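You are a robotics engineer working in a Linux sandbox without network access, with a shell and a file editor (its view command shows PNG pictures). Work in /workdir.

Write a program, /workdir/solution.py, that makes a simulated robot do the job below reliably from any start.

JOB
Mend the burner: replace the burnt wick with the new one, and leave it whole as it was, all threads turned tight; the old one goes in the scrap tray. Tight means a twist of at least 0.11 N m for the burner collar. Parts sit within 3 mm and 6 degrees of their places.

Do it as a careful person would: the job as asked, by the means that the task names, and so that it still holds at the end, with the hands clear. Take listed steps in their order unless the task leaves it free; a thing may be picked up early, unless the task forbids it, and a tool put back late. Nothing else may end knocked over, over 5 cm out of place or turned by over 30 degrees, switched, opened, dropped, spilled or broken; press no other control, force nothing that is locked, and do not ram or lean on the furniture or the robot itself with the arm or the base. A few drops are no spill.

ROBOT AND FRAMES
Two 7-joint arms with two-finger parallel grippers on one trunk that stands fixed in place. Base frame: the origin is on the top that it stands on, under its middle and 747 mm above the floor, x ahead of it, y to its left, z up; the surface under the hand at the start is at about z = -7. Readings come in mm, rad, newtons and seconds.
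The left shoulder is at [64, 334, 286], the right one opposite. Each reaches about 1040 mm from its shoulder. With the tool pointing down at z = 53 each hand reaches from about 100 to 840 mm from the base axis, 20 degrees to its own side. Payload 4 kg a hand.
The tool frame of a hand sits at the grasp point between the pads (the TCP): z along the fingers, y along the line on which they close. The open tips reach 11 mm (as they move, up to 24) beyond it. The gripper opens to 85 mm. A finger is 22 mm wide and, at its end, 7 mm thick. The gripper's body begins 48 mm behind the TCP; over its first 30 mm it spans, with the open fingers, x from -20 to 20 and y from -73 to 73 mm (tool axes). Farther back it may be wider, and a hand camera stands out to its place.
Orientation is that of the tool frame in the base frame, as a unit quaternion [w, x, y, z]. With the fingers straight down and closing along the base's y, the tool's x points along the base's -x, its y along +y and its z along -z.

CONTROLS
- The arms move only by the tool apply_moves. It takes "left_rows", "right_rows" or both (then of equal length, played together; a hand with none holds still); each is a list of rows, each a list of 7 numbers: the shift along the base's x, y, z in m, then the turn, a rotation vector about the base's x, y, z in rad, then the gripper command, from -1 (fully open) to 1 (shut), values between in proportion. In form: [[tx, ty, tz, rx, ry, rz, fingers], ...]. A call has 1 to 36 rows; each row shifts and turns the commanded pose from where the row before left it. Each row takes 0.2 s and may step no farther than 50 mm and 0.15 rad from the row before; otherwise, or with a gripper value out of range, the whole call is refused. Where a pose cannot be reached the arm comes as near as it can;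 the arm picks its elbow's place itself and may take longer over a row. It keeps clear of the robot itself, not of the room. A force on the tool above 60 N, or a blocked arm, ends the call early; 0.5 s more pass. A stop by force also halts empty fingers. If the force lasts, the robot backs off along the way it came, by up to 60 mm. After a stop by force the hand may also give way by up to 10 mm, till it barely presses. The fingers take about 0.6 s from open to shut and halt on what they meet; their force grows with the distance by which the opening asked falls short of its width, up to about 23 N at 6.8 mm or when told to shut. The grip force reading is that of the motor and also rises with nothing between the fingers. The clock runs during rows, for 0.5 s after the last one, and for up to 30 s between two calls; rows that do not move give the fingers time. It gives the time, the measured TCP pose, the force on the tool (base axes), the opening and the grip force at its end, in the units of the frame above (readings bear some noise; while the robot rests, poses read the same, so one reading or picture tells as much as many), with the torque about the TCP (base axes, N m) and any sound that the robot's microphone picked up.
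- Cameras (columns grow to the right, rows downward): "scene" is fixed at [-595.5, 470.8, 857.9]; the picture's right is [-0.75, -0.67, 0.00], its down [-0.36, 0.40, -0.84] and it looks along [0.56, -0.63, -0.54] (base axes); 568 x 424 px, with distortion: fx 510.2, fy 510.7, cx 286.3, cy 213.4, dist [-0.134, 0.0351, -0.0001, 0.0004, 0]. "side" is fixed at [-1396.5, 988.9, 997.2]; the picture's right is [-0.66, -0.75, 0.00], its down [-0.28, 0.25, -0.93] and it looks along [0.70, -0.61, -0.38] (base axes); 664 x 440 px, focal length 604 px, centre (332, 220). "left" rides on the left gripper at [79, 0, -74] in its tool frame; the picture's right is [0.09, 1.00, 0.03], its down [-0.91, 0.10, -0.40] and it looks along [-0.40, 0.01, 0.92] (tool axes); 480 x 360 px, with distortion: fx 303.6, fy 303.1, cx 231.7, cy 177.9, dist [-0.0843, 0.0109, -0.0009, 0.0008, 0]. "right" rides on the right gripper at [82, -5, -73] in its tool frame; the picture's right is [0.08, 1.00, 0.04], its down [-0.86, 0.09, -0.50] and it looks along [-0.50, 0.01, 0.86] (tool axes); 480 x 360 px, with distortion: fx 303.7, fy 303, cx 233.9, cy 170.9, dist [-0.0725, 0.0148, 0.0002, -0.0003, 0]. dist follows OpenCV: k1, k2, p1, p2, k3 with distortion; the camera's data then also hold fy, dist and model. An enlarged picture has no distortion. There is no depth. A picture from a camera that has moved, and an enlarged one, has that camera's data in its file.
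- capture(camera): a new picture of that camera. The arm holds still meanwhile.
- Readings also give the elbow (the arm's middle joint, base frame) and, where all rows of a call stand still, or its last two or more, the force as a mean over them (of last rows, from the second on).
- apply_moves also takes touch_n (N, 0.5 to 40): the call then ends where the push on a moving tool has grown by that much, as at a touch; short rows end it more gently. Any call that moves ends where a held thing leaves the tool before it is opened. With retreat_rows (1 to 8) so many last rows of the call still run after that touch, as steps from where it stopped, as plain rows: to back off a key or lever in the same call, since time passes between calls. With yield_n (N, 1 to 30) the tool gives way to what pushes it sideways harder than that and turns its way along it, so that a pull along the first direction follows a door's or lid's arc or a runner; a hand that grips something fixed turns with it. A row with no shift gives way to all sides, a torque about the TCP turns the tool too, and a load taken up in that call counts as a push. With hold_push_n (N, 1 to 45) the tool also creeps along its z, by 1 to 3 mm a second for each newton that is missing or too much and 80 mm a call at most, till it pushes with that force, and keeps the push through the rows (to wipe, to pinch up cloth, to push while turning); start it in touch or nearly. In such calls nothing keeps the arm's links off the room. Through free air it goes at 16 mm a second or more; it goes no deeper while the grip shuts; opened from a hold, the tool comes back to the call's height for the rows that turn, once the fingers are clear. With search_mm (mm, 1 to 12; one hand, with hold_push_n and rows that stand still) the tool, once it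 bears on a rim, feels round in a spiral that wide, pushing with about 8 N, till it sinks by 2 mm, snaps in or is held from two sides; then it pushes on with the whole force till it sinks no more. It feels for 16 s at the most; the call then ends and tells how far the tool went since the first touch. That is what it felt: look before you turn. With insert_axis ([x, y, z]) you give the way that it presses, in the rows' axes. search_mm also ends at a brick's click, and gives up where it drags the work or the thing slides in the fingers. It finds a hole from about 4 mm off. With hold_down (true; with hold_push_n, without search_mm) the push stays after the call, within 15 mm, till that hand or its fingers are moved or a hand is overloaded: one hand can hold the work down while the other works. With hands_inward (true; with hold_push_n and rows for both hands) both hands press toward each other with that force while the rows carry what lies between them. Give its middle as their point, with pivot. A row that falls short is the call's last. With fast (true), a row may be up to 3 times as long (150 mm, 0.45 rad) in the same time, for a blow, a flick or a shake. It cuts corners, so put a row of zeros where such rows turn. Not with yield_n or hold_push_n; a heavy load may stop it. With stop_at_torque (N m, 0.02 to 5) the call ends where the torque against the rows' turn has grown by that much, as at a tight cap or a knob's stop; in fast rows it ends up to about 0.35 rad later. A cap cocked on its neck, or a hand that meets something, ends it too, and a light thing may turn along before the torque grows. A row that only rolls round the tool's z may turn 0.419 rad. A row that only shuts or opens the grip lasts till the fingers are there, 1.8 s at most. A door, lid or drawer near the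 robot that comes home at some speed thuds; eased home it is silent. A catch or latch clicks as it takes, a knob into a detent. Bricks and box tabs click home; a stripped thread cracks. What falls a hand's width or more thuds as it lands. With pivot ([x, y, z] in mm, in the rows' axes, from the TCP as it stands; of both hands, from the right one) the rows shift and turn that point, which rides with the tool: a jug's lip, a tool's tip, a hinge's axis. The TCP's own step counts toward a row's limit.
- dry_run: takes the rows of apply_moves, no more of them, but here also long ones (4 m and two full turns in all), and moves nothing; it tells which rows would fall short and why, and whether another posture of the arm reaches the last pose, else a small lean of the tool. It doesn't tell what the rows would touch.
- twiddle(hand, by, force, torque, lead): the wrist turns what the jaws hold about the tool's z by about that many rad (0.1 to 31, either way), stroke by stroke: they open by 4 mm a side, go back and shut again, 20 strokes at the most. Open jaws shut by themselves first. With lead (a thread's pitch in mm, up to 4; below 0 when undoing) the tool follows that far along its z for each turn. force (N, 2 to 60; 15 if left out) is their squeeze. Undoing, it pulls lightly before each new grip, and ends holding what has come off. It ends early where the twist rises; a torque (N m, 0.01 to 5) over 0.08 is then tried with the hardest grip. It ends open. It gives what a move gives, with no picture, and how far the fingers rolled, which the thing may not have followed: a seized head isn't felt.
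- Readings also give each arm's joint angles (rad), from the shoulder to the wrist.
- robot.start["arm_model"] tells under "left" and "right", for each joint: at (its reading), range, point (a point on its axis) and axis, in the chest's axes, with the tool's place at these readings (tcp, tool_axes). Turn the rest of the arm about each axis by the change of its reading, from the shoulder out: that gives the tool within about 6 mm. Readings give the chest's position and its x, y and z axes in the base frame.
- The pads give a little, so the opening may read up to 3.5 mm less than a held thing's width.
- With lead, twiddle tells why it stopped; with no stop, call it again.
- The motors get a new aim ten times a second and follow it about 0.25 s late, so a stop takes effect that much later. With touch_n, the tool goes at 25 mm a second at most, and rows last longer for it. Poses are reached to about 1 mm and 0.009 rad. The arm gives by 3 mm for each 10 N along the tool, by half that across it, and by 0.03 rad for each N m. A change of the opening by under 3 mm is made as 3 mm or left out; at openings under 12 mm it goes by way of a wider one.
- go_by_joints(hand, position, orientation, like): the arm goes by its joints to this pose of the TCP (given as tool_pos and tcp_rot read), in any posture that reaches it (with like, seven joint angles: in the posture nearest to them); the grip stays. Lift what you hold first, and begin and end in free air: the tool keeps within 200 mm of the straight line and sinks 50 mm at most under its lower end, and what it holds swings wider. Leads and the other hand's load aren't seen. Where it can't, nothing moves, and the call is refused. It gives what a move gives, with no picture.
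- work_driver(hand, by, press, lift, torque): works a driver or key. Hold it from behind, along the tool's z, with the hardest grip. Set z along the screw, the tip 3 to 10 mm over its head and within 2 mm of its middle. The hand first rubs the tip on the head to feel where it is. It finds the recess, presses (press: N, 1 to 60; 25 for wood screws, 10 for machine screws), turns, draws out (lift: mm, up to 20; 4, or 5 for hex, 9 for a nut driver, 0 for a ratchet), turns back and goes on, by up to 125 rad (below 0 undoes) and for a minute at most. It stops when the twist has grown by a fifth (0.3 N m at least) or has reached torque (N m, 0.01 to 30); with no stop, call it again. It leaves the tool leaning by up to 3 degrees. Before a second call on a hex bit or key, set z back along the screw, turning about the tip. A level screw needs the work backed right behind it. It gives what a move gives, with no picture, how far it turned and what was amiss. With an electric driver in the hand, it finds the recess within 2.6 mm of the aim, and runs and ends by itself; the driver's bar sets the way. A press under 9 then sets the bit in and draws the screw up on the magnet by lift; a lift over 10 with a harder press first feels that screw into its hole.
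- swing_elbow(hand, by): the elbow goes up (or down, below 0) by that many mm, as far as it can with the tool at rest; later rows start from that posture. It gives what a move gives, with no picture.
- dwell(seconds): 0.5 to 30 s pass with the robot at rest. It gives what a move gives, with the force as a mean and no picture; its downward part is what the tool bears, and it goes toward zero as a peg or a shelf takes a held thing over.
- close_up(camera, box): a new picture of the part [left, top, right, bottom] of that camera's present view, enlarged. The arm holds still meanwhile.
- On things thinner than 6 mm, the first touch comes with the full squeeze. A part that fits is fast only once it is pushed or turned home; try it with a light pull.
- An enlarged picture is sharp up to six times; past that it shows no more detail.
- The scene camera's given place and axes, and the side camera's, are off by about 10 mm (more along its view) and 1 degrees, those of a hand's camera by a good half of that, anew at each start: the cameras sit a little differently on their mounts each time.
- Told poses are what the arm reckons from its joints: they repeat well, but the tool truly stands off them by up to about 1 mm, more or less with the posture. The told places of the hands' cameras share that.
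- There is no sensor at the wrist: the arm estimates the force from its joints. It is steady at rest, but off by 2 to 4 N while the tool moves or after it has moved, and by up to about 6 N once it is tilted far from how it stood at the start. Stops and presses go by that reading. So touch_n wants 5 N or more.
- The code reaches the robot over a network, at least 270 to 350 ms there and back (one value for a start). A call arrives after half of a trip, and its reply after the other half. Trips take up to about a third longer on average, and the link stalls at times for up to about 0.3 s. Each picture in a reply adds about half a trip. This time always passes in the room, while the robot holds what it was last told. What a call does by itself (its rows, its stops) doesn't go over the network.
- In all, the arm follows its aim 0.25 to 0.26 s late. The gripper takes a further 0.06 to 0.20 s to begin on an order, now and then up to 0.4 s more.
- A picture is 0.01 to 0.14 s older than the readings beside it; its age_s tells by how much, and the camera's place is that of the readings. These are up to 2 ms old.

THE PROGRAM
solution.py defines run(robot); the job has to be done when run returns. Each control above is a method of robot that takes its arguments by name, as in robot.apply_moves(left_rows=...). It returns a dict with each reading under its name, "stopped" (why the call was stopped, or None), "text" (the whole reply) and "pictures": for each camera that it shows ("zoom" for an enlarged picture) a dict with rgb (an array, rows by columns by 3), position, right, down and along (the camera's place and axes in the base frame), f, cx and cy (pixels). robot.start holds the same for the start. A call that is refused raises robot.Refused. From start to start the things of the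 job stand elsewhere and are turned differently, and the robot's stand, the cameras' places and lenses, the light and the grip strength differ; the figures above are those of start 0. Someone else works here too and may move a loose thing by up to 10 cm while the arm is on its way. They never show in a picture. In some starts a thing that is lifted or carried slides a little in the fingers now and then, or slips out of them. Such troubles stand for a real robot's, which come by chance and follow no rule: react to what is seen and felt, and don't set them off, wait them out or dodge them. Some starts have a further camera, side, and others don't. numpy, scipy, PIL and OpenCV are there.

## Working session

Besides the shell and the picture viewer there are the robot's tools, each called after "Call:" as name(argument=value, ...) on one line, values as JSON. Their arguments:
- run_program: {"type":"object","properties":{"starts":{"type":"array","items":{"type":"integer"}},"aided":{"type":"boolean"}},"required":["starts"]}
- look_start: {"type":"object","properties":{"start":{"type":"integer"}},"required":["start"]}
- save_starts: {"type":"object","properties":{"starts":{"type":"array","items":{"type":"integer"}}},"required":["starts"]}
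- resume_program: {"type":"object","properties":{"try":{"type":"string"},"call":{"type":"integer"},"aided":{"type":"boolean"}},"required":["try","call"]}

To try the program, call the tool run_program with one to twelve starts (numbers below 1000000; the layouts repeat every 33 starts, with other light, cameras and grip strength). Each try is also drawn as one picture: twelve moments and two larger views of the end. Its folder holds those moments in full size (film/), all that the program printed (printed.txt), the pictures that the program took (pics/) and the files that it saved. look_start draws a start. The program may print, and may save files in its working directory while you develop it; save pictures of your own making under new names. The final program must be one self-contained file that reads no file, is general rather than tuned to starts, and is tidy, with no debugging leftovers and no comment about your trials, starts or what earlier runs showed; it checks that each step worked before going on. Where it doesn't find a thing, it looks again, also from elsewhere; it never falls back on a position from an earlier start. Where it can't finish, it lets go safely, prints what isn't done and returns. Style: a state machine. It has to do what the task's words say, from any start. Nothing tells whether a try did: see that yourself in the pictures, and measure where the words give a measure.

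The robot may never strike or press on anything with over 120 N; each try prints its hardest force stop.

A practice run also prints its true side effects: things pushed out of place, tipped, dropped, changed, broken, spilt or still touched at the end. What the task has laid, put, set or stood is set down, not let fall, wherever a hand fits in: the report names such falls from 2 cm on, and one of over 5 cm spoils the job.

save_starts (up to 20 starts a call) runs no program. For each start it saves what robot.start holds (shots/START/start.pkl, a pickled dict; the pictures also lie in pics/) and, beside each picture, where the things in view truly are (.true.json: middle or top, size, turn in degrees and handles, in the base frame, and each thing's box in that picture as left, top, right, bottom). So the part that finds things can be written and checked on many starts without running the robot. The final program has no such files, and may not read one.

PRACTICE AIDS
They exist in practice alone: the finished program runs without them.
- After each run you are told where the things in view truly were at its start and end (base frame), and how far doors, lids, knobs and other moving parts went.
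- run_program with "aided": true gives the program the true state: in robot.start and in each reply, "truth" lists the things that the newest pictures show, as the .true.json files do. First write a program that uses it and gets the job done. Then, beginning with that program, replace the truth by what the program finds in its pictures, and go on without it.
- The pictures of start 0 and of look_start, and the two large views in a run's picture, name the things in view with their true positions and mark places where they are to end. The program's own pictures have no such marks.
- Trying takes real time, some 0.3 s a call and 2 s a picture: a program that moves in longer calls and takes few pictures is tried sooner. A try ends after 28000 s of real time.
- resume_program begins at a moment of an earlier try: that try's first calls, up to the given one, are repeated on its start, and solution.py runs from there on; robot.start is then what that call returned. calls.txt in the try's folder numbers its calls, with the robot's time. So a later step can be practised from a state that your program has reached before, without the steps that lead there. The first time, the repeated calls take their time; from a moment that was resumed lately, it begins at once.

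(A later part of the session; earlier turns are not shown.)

View /workdir/pics/mw.png

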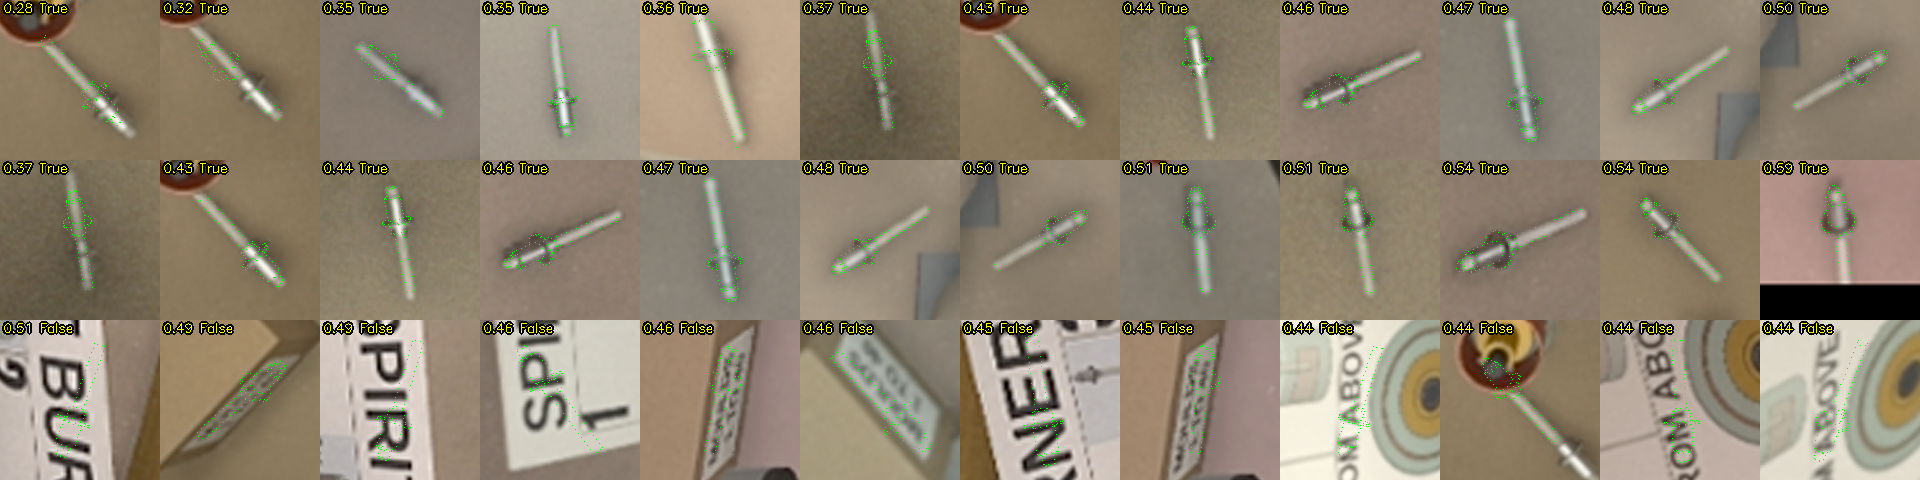

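```bash
cd /workdir && ls dev dev/src && wc -l dev/src/* && cat dev/build.sh dev/rec.py dev/sub.py dev/off.py
```

```text
dev:
build.sh
e1.py
e2.py
e3.py
kin_test.py
layouts.py
lib0.py
lib1.py
o1.py
o2.py
o3.py
o4.py
o5.py
o6.py
off.py
overlay_robot.py
pole.py
rec.py
src
sub.py
t1.py
t2.py
t3.py

dev/src:
a_head.py
b_chain.py
c_room.py
d_arm.py
e_view.py
f_solid.py
   80 dev/src/a_head.py
  100 dev/src/b_chain.py
   43 dev/src/c_room.py
  224 dev/src/d_arm.py
  155 dev/src/e_view.py
  244 dev/src/f_solid.py
  846 total
#!/bin/sh
cd /workdir; cat dev/src/*.py "$@" > solution.py; python -m py_compile solution.py


# ================= dev recorder (not part of the final program)
import pickle, builtins, traceback, time as _time
np.set_printoptions(precision=2, suppress=True, linewidth=220)
def log(*a):
    with open('log.txt', 'a') as f: builtins.print(*a, file=f)
class Recorder:
    def __init__(s, robot):
        s._r = robot; s.Refused = robot.Refused; s.start = robot.start; s.calls = [('start', {}, s.strip(robot.start))]; s.T = {}
        s.note(robot.start)
    def strip(s, r):
        r = dict(r)
        if r.get('pictures'): r['pictures'] = {k: {a: b for a, b in v.items() if a != 'rgb'} for k, v in r['pictures'].items()}
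        return r
    def note(s, r):
        for t in r.get('truth') or []: s.T[t['name']] = t
    def __getattr__(s, name):
        f = getattr(s._r, name)
        def call(**k):
            try: r = f(**k)
            except s.Refused as e:
                s.calls.append((name, k, str(e))); log('  REFUSED', name, str(e)[:200]); raise
            s.calls.append((name, k, s.strip(r))); s.note(r)
            return r
        return call
    def save(s):
        pickle.dump(s.calls, open('record.pkl', 'wb'))
_inner_run = run
def run(robot):
    global REC
    REC = Recorder(robot)
    try: _inner_run(REC)
    except Exception:
        log(traceback.format_exc()); print('CRASH', traceback.format_exc()[-300:])
    finally:
        REC.save(); log('cpu', _time.process_time())
def sub(f,a,b,n=1):
    f=f if '/' in f else __import__('glob').glob(f'/workdir/dev/src/{f}_*.py')[0]
    s=open(f).read();assert s.count(a)>=1,(f,a);assert n==0 or s.count(a)==n,(f,a,s.count(a));open(f,'w').write(s.replace(a,b))
"""offline helpers: exec the sections, load recordings"""
import glob,pickle,sys,time,os,json
for _f in sorted(glob.glob('/workdir/dev/src/*.py')): exec(compile(open(_f).read(),_f,'exec'))
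np.set_printoptions(precision=2,suppress=True,linewidth=220)
class FakeArm:
    def __init__(s,r,h):
        s.name=h;s.pos=np.array(r[h+'_tool_pos'],float);s.tool=Rotation.from_quat(np.roll(r[h+'_tcp_rot'],-1)).as_matrix();s.gap=r[h+'_finger_gap'];s.mount=np.zeros(6)
def calls(d):
    C=pickle.load(open(d+'/record.pkl','rb'))
    files=sorted((f for f in glob.glob(d+'/pics/*.png') if not os.path.basename(f).startswith('000_')),key=lambda f:int(os.path.basename(f).split('_')[0]))
    i=0
    for n,(name,k,r) in enumerate(C):
        if isinstance(r,dict) and r.get('pictures'):
            for c,p in r['pictures'].items():
                if n==0: p['file']=f'{d}/pics/000_{c}.png'
                else: p['file']=files[i];i+=1;assert p['file'].endswith(c+'.png'),(p['file'],c)
    return C
def views(d):
    out=[];state={};T={}
    for n,(name,k,r) in enumerate(calls(d)):
        if not isinstance(r,dict): continue
        state.update(r)
        for t in r.get('truth') or []: T[t['name']]=t
        if n and r.get('pictures') and k['camera'] in('left','right'):
            p=dict(list(r['pictures'].values())[0]);p['rgb']=cv2.imread(p['file'])[...,::-1]
            v=View(p,FakeArm(state,k['camera']));v.hand=k['camera'];v.zoomed=name=='close_up';v.n=n;v.truth=dict(T);v.state=dict(state);v.file=p['file'];out.append(v)
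    return out
def tile(ims,cols,out='/workdir/pics/m1.png'):
    h=max(i.shape[0] for i in ims);w=max(i.shape[1] for i in ims);rows=(len(ims)+cols-1)//cols
    M=np.zeros((h*rows,w*cols,3),np.uint8)
    for k,i in enumerate(ims): M[k//cols*h:k//cols*h+i.shape[0],k%cols*w:k%cols*w+i.shape[1]]=i
    cv2.imwrite(out,M[...,::-1])
def label(im,t,y=12,c=(255,255,0)):
    cv2.putText(im,str(t),(3,y),0,.42,(0,0,0),3);cv2.putText(im,str(t),(3,y),0,.42,c,1);return im
def topmap(P,k=0.5):
    im=np.zeros((int(1100*k),int(1700*k),3),np.uint8);P=P[np.argsort(P[:,2])]
    u=((700-P[:,1])*k).astype(int);v=((850-P[:,0])*k).astype(int);ok=(u>=0)&(u<im.shape[1])&(v>=0)&(v<im.shape[0])
    col=cv2.applyColorMap((np.sqrt(np.clip(P[:,2]+10,0,330)/330)*255).astype('uint8')[:,None],cv2.COLORMAP_TURBO)[:,0,::-1]
    im[v[ok],u[ok]]=col[ok];return cv2.dilate(im,np.ones((2,2)))
def draw(v,solids,k=1,crop=None,gamma=.7,others=(),t=None,size=None):
    im=(255*(v.rgb/255)**gamma).astype('uint8');o=np.zeros(2)
    if crop:
        c=v.project(solids[0].middle);h=crop*v.f/norm(solids[0].middle-v.pos);k=size/2/h;o=c-h
        im=cv2.warpAffine(im,np.array([[k,0,-k*o[0]],[0,k,-k*o[1]]]),(size,size),flags=cv2.INTER_CUBIC)
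    elif k!=1: im=cv2.warpAffine(im,np.array([[k,0,0],[0,k,0.]]),tuple((v.size*k).astype(int)),flags=cv2.INTER_CUBIC)
    for s,col in zip(solids,[(0,255,0),(0,255,255),(255,0,255),(255,255,0)]*9):
        P=s.place(s.outline(v,5*norm(s.middle-v.pos)/v.f/k)[0])
        for p in (v.project(P[v.sees(P,others)])-o)*k:
            x,y=np.round(p).astype(int)
            if 0<=x<im.shape[1] and 0<=y<im.shape[0]: im[y,x]=col
    return label(im,t) if t else im
def true_jar(v,parts=('jar','collar','guard','cap')):
    T=v.truth;z0=T['burner jar']['foot_top_z'][0]
    S=np.mean([T['burner jar']['size'][2]/70,T['burner jar']['size'][1]/60,T['new wick']['size'][2]/85.7])
    return Solid(parts,np.r_[T['burner jar']['centre'][:2],z0],S)
```

```bash
cd /workdir && cat dev/src/a_head.py dev/src/b_chain.py dev/src/c_room.py
```

```text
"""Mend the spirit burner: change its burnt wick for the new one.

Lengths are in mm and angles in rad, in the base frame unless said otherwise.
"""
import collections
import itertools

import cv2
import numpy as np
from scipy import ndimage
from scipy.spatial import ConvexHull, cKDTree
from scipy.spatial.transform import Rotation

UP = np.array([0.0, 0.0, 1.0])


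class Setback(Exception):
    """A step did not work; the state machine looks again and has another try."""


class Slipped(Setback):
    """The held thing has left the fingers."""


# ---------------------------------------------------------------- geometry

def unit(v):
    return v / np.maximum(np.linalg.norm(v, axis=-1, keepdims=True), 1e-9)


def norm(v):
    return np.linalg.norm(v, axis=-1)


def ramp(value, zero, one):
    return np.clip((value - zero) / (one - zero), 0, 1)


def wrap(angle):
    return (angle + np.pi) % (2 * np.pi) - np.pi


def rot(vector):
    return Rotation.from_rotvec(vector).as_matrix()


def rotvec(matrix):
    return Rotation.from_matrix(matrix).as_rotvec()


def rot_z(a):
    c, s = np.cos(a), np.sin(a)
    return np.array([[c, -s, 0.0], [s, c, 0.0], [0.0, 0.0, 1.0]])


def rot_y(a):
    c, s = np.cos(a), np.sin(a)
    return np.array([[c, 0.0, s], [0.0, 1.0, 0.0], [-s, 0.0, c]])


def heading(azimuth):
    return np.array([np.cos(azimuth), np.sin(azimuth), 0.0])


def azimuth_of(v):
    return np.arctan2(v[1], v[0])


def angle_between(a, b):
    return np.arctan2(norm(np.cross(a, b)), a @ b)


def swing(a, b):
    """The shortest turn that takes direction a to direction b."""
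    return rot(unit(np.cross(a, b)) * angle_between(a, b))


def tool_down(azimuth, pitch=0.0):
    """Fingers down with the camera towards azimuth; pitch swings the fingers that way."""
    return rot_z(azimuth) @ rot_y(-pitch) @ np.diag([1.0, -1.0, -1.0])


# ---------------------------------------------------------------- the robot's shape

def beads(a, b, radius, count):
    """A row of spheres (x, y, z, radius) from a to b."""
    return np.column_stack([np.linspace(a, b, count), np.full(count, float(radius))])


MAST = np.vstack([beads([0, 0, 15], [0, 0, 75], 54, 3),
                  beads([38, -12, 112], [-110, -12, 125], 22, 9),
                  beads([38, 12, 112], [-110, 12, 125], 22, 9),
                  beads([-22, 0, 125], [-172, 0, 736], 26, 28),
                  beads([-130, -30, 815], [-130, 30, 815], 70, 2)])
HAND = np.vstack([beads([0, 0, -105], [0, 0, -280], 42, 6),
                  beads([0, -22, -72], [0, 22, -72], 25, 3),
                  beads([88, 0, -90], [60, 0, -125], 27, 2),
                  beads([62, -28, -160], [62, 28, -160], 25, 3),
                  beads([-48, 0, -100], [-48, 0, -115], 27, 2)])


def tip_reach(gap):
    """How far the finger tips stand out beyond the TCP at this opening."""
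    return 24.0 - 13.0 * (gap / 85.0) ** 2


def finger_beads(gap, count=2):
    out, tip = gap / 2, tip_reach(gap)
    one = np.vstack([beads([-6, out + 4, tip - 5], [6, out + 4, tip - 5], 6, count),
                     beads([0, out + 7, tip - 18], [0, out + 12, tip - 40], 13, count),
                     beads([0, out + 18, tip - 55], [0, 42 + out / 3, -72], 19, count)])
    return np.vstack([one, one * [1, -1, 1, 1]])


def carried(spheres, tcp, tool):
    """Spheres given in the tool frame, at each of a stack of poses."""
    placed = np.repeat(spheres[None], len(tcp), axis=0)
    placed[..., :3] = tcp[:, None] + spheres[:, :3] @ tool.transpose(0, 2, 1)
    return placed


def room_between(a, b):
    """The least room between two sets of spheres, or between stacks of such sets."""
    b = np.swapaxes(b, -1, -2)
    squares = ((a[..., :3] ** 2).sum(-1, keepdims=True) + (b[..., :3, :] ** 2).sum(-2, keepdims=True)
               - 2 * a[..., :3] @ b[..., :3, :])
    return (np.sqrt(np.maximum(squares, 0)) - a[..., 3:] - b[..., 3:, :]).min(axis=(-1, -2))


class Chain:
    """Kinematics of one arm. The methods take a stack of postures."""

    def __init__(self, start, name):
        model = start["arm_model"][name]
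        frame, origin = np.array(start["chest axes"]), np.array(start["chest position"])
        self.at = np.array(model["at"])
        self.low, self.high = np.array(model["range"]).T
        self.points = np.array(model["point"]) @ frame + origin
        self.axes = unit(np.array(model["axis"]) @ frame)
        self.tcp = np.array(model["tcp"]) @ frame + origin
        self.tool = rot(rotvec((np.array(model["tool_axes"]) @ frame).T))
        self.foot = self.points[0] * [1, 1, 0]
        self.column = beads(self.foot, self.foot + self.points[1, 2] * UP, 50, 9)

    def forward(self, q):
        """Points on the joints' axes, those axes, the TCP and the tool's orientation."""
        turn, shift = np.broadcast_to(np.eye(3), (len(q), 3, 3)), np.zeros((len(q), 3))
        points, axes = np.empty((2, len(q), 7, 3))
        for j, angle in enumerate((q - self.at).T[:, :, None, None]):
            points[:, j], axes[:, j] = turn @ self.points[j] + shift, turn @ self.axes[j]
            k = np.cross(np.eye(3), self.axes[j])
            turn = turn @ (np.eye(3) + np.sin(angle) * k + (1 - np.cos(angle)) * (k @ k))
            shift = points[:, j] - turn @ self.points[j]
        return points, axes, turn @ self.tcp + shift, turn @ self.tool

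    def solve(self, q, pos, tool, rounds, keep_off=None):
        """Move the postures towards the poses by least joint motion; also give what is left over."""
        for _ in range(rounds):
            points, axes, tcp, turn = self.forward(q)
            miss = np.hstack([(pos - tcp) / 1000, rotvec(tool @ turn.transpose(0, 2, 1))])
            jacobian = np.concatenate([np.cross(axes, tcp[:, None] - points) / 1000, axes], axis=2)
            square = jacobian.transpose(0, 2, 1) @ jacobian + 1e-5 * np.eye(6)
            step = (jacobian @ np.linalg.solve(square, miss[..., None]))[..., 0]
            q = q + step / np.maximum(1, np.abs(step).max(1, keepdims=True) / 0.7)
            if keep_off is not None:
                q = np.clip(wrap(q), self.low + keep_off, self.high - keep_off)
        return q, np.abs(miss).max(1)

    def margin(self, q):
        return np.minimum(q - self.low, self.high - q).min(-1)

    def spheres(self, q, in_hand):
        """Shoulder and upper arm, elbow and forearm, and hand as three stacks of spheres."""
        points, axes, tcp, tool = self.forward(q)
        along, across = np.linspace(0, 1, 7)[1:-1, None], np.array([[-24.0], [24.0]])
        parts = [np.hstack([points[:, [j]] + across * axes[:, [j]],
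                            points[:, [j]] * (1 - along) + points[:, [j + 2]] * along]) for j in (1, 3)]
        parts[1] = np.hstack([parts[1], points[:, [5]] + across * axes[:, [5]]])
        upper, fore = (np.pad(part, ((0, 0), (0, 0), (0, 1)), constant_values=52) for part in parts)
        return upper, fore, carried(in_hand, tcp, tool)


# ---------------------------------------------------------------- the surroundings

class Room:
    """The table's height, points seen on things, and the places that are still unknown."""

    CELL, SPAN, TALLEST, AMPLE = 20.0, 1700.0, 310.0, 45.0

    def __init__(self):
        self.table = 0.0
        self.solids = {}
        self.set_points(np.zeros((0, 3)))
        line = np.arange(-self.SPAN, self.SPAN, self.CELL) + self.CELL / 2
        self.cells = np.stack(np.meshgrid(line, line, [0.0], indexing="ij"), -1)[:, :, 0]
        self.seen = np.zeros(self.cells.shape[:2], bool)
        self.corners = np.zeros((0, 2))
        self.widen(MAST)

    def set_points(self, points):
        self.points, self.tree = points, cKDTree(points)

    def widen(self, spheres):
        """These spheres are inside the room, and so is all that lies between them."""
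        round_about = np.array([heading(a)[:2] for a in np.arange(12) * np.pi / 6])
        places = spheres[:, None, :2] + spheres[:, None, 3:] * round_about
        hull = ConvexHull(np.vstack([self.corners, places.reshape(-1, 2)]))
        self.corners, self.walls = hull.points[hull.vertices], hull.equations

    def cell(self, points):
        index = ((points[..., :2] + self.SPAN) / self.CELL).astype(int)
        return index[..., 0], index[..., 1]

    def clearance(self, spheres, ignore=()):
        """The least room, up to AMPLE, that each of a stack of sets of spheres has."""
        roof = np.where(self.seen[self.cell(spheres)], self.table, self.TALLEST)
        indoors = -(spheres[..., :2] @ self.walls[:, :2].T + self.walls[:, 2]).max(-1)
        room = np.minimum(np.minimum(spheres[..., 2] - roof, indoors) - spheres[..., 3], self.AMPLE)
        low = spheres[..., 2] - spheres[..., 3] < self.TALLEST + 2 * self.AMPLE
        near = self.tree.query(spheres[low][:, :3], distance_upper_bound=55 + self.AMPLE)[0]
        room[low] = np.minimum(room[low], near - spheres[low][:, 3])
        solids = [MAST] + [solid for name, solid in self.solids.items() if name not in ignore]
        return np.minimum(room.min(-1), room_between(spheres, np.vstack(solids)))
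```

```bash
cd /workdir && cat dev/src/d_arm.py
```

```text
# ---------------------------------------------------------------- moving an arm

class Arm:
    """One arm with its gripper and camera."""

    def __init__(self, robot, name, room):
        self.robot, self.name, self.room = robot, name, room
        self.chain = Chain(robot.start, name)
        self.random = np.random.default_rng(1)
        self.whim = 0.0
        self.load = np.zeros((0, 4))
        self.opening = 85.0
        self.mount = np.zeros(6)
        self.read(robot.start)
        self.aim, self.aim_tool = self.pos, self.tool
        self.first_view = View(robot.start["pictures"][name], self)
        self.eye = (self.first_view.pos - self.pos) @ self.tool
        self.gaze = unit(self.first_view.axes @ [0, -0.15, 1]) @ self.tool
        self.plumb = np.arctan2(-self.gaze[0], self.gaze[2])
        room.solids[name + " column"] = self.chain.column
        room.widen(np.vstack([room.solids[name] + [0, 0, 0, 15], [*self.chain.foot, 220]]))

    def read(self, reply):
        self.reply = reply
        self.pos = np.array(reply[self.name + "_tool_pos"], float)
        self.tool = Rotation.from_quat(np.roll(reply[self.name + "_tcp_rot"], -1)).as_matrix()
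        self.q = np.array(reply[self.name + "_joint angles"], float)
        self.gap = reply[self.name + "_finger_gap"]
        self.force = np.array(reply[self.name + "_contact_force"], float)
        self.torque = np.array(reply[self.name + "_ft_torque"], float)
        self.room.solids[self.name] = np.hstack(self.chain.spheres(self.q[None], self.shape()))[0]

    def shape(self, gap=None):
        return np.vstack([HAND, finger_beads(self.gap if gap is None else gap), self.load])

    def clearance(self, q, shape, ignore=()):
        upper, fore, hand = self.chain.spheres(q, shape)
        room = self.room.clearance(np.hstack([upper[:, 4:], fore, hand]), (self.name, *ignore))
        return np.minimum(room, room_between(hand, upper))

    # ---- straight moves

    def play(self, steps, **options):
        """Play rows of (shift, turn). True if a touch ended them."""
        grip = float(np.clip(1 - 2 * self.opening / 85, -1, 1))
        for first in range(0, len(steps), 36):
            part = np.array(steps[first:first + 36], float)
            rows = [[*(step[:3] / 1000).tolist(), *step[3:].tolist(), grip] for step in part]
            self.read(self.robot.apply_moves(**{self.name + "_rows": rows}, **options))
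            stopped = self.reply["stopped"] or ("out of reach" if "out of reach" in self.reply["text"] else "")
            if "left the tool" in stopped:
                self.aim, self.aim_tool = self.pos, self.tool
                raise Slipped("the held thing left the fingers")
            if stopped and "touch_n" in options and "touch" in stopped:
                way = unit(part[:, :3].sum(0))
                self.aim = self.aim + way * ((self.pos - self.aim) @ way)
                return True
            if stopped:
                self.aim, self.aim_tool = self.pos, self.tool
                raise Setback(stopped)
            self.aim = self.aim + part[:, :3].sum(0)
            self.aim_tool = rot(part[:, 3:].sum(0)) @ self.aim_tool
        return False

    def move(self, pos, tool=None, step=25.0, **options):
        shift = pos - self.aim
        turn = np.zeros(3) if tool is None else rotvec(tool @ self.aim_tool.T)
        count = int(np.ceil(max(norm(shift) / step, norm(turn) / 0.14, 1)))
        return self.play([np.r_[shift, turn] / count] * count, **options)

    def shift(self, by, **options):
        return self.move(self.aim + by, **options)

    def roll(self, angle, wait=0, step=0.2, **options):
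        """Turn about the vertical, after so many rows at rest."""
        count = int(np.ceil(abs(angle) / step))
        self.play([np.zeros(6)] * wait + [np.r_[0, 0, 0, UP * angle / max(count, 1)]] * count, **options)

    def grip(self, opening):
        if abs(opening - self.opening) > 0.5:
            self.opening = opening
            self.play([np.zeros(6)])

    # ---- choosing a posture, and getting there

    def choose(self, routes, costs, shape, ignore=()):
        """Of routes (lists of poses joined by straight moves), the best one that the arm can follow.

        Gives its index, the posture to begin it in and its whole cost, or None.
        """
        if not routes:
            return None
        pos, tool = (np.array([[pose[k] for pose in route] for route in routes]) for k in (0, 1))
        poses = [(pos[:, 0], tool[:, 0])]
        for k in range(1, pos.shape[1]):
            shift, turn = pos[:, k] - pos[:, k - 1], rotvec(tool[:, k] @ tool[:, k - 1].transpose(0, 2, 1))
            count = int(np.ceil(max(norm(shift).max() / 35, norm(turn).max() / 0.3, 1)))
            poses += [(pos[:, k - 1] + shift * part, rot(turn * part) @ tool[:, k - 1])
                      for part in np.linspace(0, 1, count + 1)[1:]]
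        room = np.min([self.room.clearance(carried(shape, *pose), (self.name, *ignore)) for pose in poses], axis=0)
        costs = np.array(costs, float) + self.whim * self.random.random(len(routes))
        order = [i for i in np.argsort(costs + self.crowding(room)) if room[i] > 0]
        for first in range(0, len(order), 36):
            index = np.repeat(order[first:first + 36], 30)
            q = self.random.uniform(self.chain.low, self.chain.high, (len(index), 7)) * [1, .5, .7, 1, .7, 1, 1]
            q[::30] = self.q
            q, miss = self.chain.solve(q, pos[index, 0], tool[index, 0], 24, keep_off=0.12)
            begin, margin, space = q, np.full(len(q), 0.5), np.full(len(q), Room.AMPLE)
            good = miss < 1e-3
            for pose in poses:
                index, begin, q, margin, space = (a[good] for a in (index, begin, q, margin, space))
                if not len(q):
                    break
                last, (q, miss) = q, self.chain.solve(q, pose[0][index], pose[1][index], 2)
                margin = np.minimum(margin, self.chain.margin(q))
                space = np.minimum(space, self.clearance(q, shape, ignore))
                good = (miss < 0.03) & (margin > 0.08) & (space > 0) & (np.abs(q - last).max(1) < 0.5)
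            else:
                if good.any():
                    elbow = self.chain.forward(q)[0][:, 3, 2]
                    total = (costs[index] + self.crowding(space) + 8 * (0.5 - margin) ** 2
                             + (np.maximum(600 - elbow, 0) / 200) ** 2 + 0.12 * norm(begin - self.q))
                    best = np.argmin(np.where(good, total, np.inf))
                    return index[best], begin[best], total[best]
        return None

    @staticmethod
    def crowding(room):
        return 2 * (1 - np.clip(room / 25, 0, 1)) ** 2

    def joint_path(self, goal):
        """Postures that lead to the goal with room to spare, by two random trees."""
        shape = self.shape()
        ends = np.array([self.q, goal])
        at_ends = self.clearance(ends, shape) - 2

        def free(a, b):
            q = np.linspace(a, b, int(np.abs(b - a).max() / 0.05) + 2)
            need = np.minimum((at_ends + 40 * norm(q[:, None] - ends)).min(1), 25)
            return (self.clearance(q, shape) >= need).all()

        if free(*ends):
            return list(ends)
        trees = [[[ends[0]]], [[ends[1]]]]
        for turn in range(1500):
            mine, other = trees[turn % 2], trees[1 - turn % 2]
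            wish = ends[0] + self.random.random() * (goal - ends[0]) + self.random.normal(0, 0.3 + turn / 500, 7)
            wish = np.clip(wish, self.chain.low + 0.12, self.chain.high - 0.12)
            branch = min(mine, key=lambda b: norm(b[-1] - wish))
            new = branch[-1] + (wish - branch[-1]) * min(1, self.random.uniform(0.2, 1.5) / norm(wish - branch[-1]))
            if not free(branch[-1], new):
                continue
            mine.append(branch + [new])
            meet = min(other, key=lambda b: norm(b[-1] - new))
            if free(new, meet[-1]):
                rest = (mine[-1] + meet[::-1])[::1 - 2 * (turn % 2)]
                path = [rest[0]]
                while len(rest) > 1:
                    far = next((k for k in range(len(rest) - 1, 1, -1) if free(rest[0], rest[k])), 1)
                    rest = rest[far:]
                    path.append(rest[0])
                return path
        raise Setback("there is no free way for the %s arm" % self.name)

    def travel(self, goal, pose=None):
        """Go by the joints to a posture, in hops that are short enough to keep to the checked path."""
        if pose is not None and np.abs(goal - self.q).max() < 0.06:
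            self.move(*pose)
            return
        path = self.joint_path(goal)
        hops = np.vstack([np.linspace(a, b, int(np.abs(b - a)[:6].max() / 0.8) + 2)[1:]
                          for a, b in zip(path, path[1:])])
        _, _, tcps, tools = self.chain.forward(hops)
        if pose is not None:
            tcps[-1], tools[-1] = pose
        for q, tcp, tool in zip(hops, tcps, tools):
            quaternion = np.roll(Rotation.from_matrix(tool).as_quat(), 1)
            try:
                self.read(self.robot.go_by_joints(hand=self.name, position=tcp.tolist(),
                                                  orientation=quaternion.tolist(), like=q.tolist()))
            except self.robot.Refused as refusal:
                raise Setback(str(refusal))
            self.aim, self.aim_tool = (self.pos, self.tool) if self.reply["stopped"] else (tcp, tool)
            if self.reply["stopped"]:
                raise (Slipped if "left the tool" in self.reply["stopped"] else Setback)(self.reply["stopped"])

    def begin(self, routes, costs, shape=None, ignore=()):
        """Go to the start of the best of the routes and give its index."""
        choice = self.choose(routes, costs, self.shape() if shape is None else shape, ignore)
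        if choice is None:
            raise Setback("the %s arm has no room or reach for this step" % self.name)
        self.travel(choice[1], routes[choice[0]][0])
        return choice[0]

    def park(self):
        """Stand upright, out of the other arm's way."""
        goal = np.array([1.0, -0.33, 0.0, 0.6, 0.0, 0.4, 0.0])
        if norm(self.chain.forward(goal[None])[2] - self.pos) > 30:
            self.travel(goal)

    # ---- looking

    def viewing(self, point, distance, azimuth, pitch):
        """The pose in which the camera has the point in the clear part of its picture."""
        tool = tool_down(azimuth, pitch)
        return point - tool @ (self.eye + distance * self.gaze), tool

    def look(self):
        reply = self.robot.capture(camera=self.name)
        return View(reply["pictures"][self.name], self)

    def look_closely(self, points):
        """An enlarged picture that holds the points."""
        camera = self.first_view
        pixels = camera.project((points - self.pos) @ self.tool @ camera.tool.T + camera.tcp)
        low, high = np.clip([pixels.min(0), pixels.max(0)], 0, camera.size)
        half = camera.size * np.clip(((high - low) / camera.size).max(), 1 / 6, 1) / 2
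        if half[0] > 0.42 * camera.size[0]:
            return self.look()
        middle = np.clip((low + high) / 2, half, camera.size - half)
        box = np.round(np.r_[middle - half, middle + half]).astype(int).tolist()
        return View(self.robot.close_up(camera=self.name, box=box)["pictures"]["zoom"], self)
```

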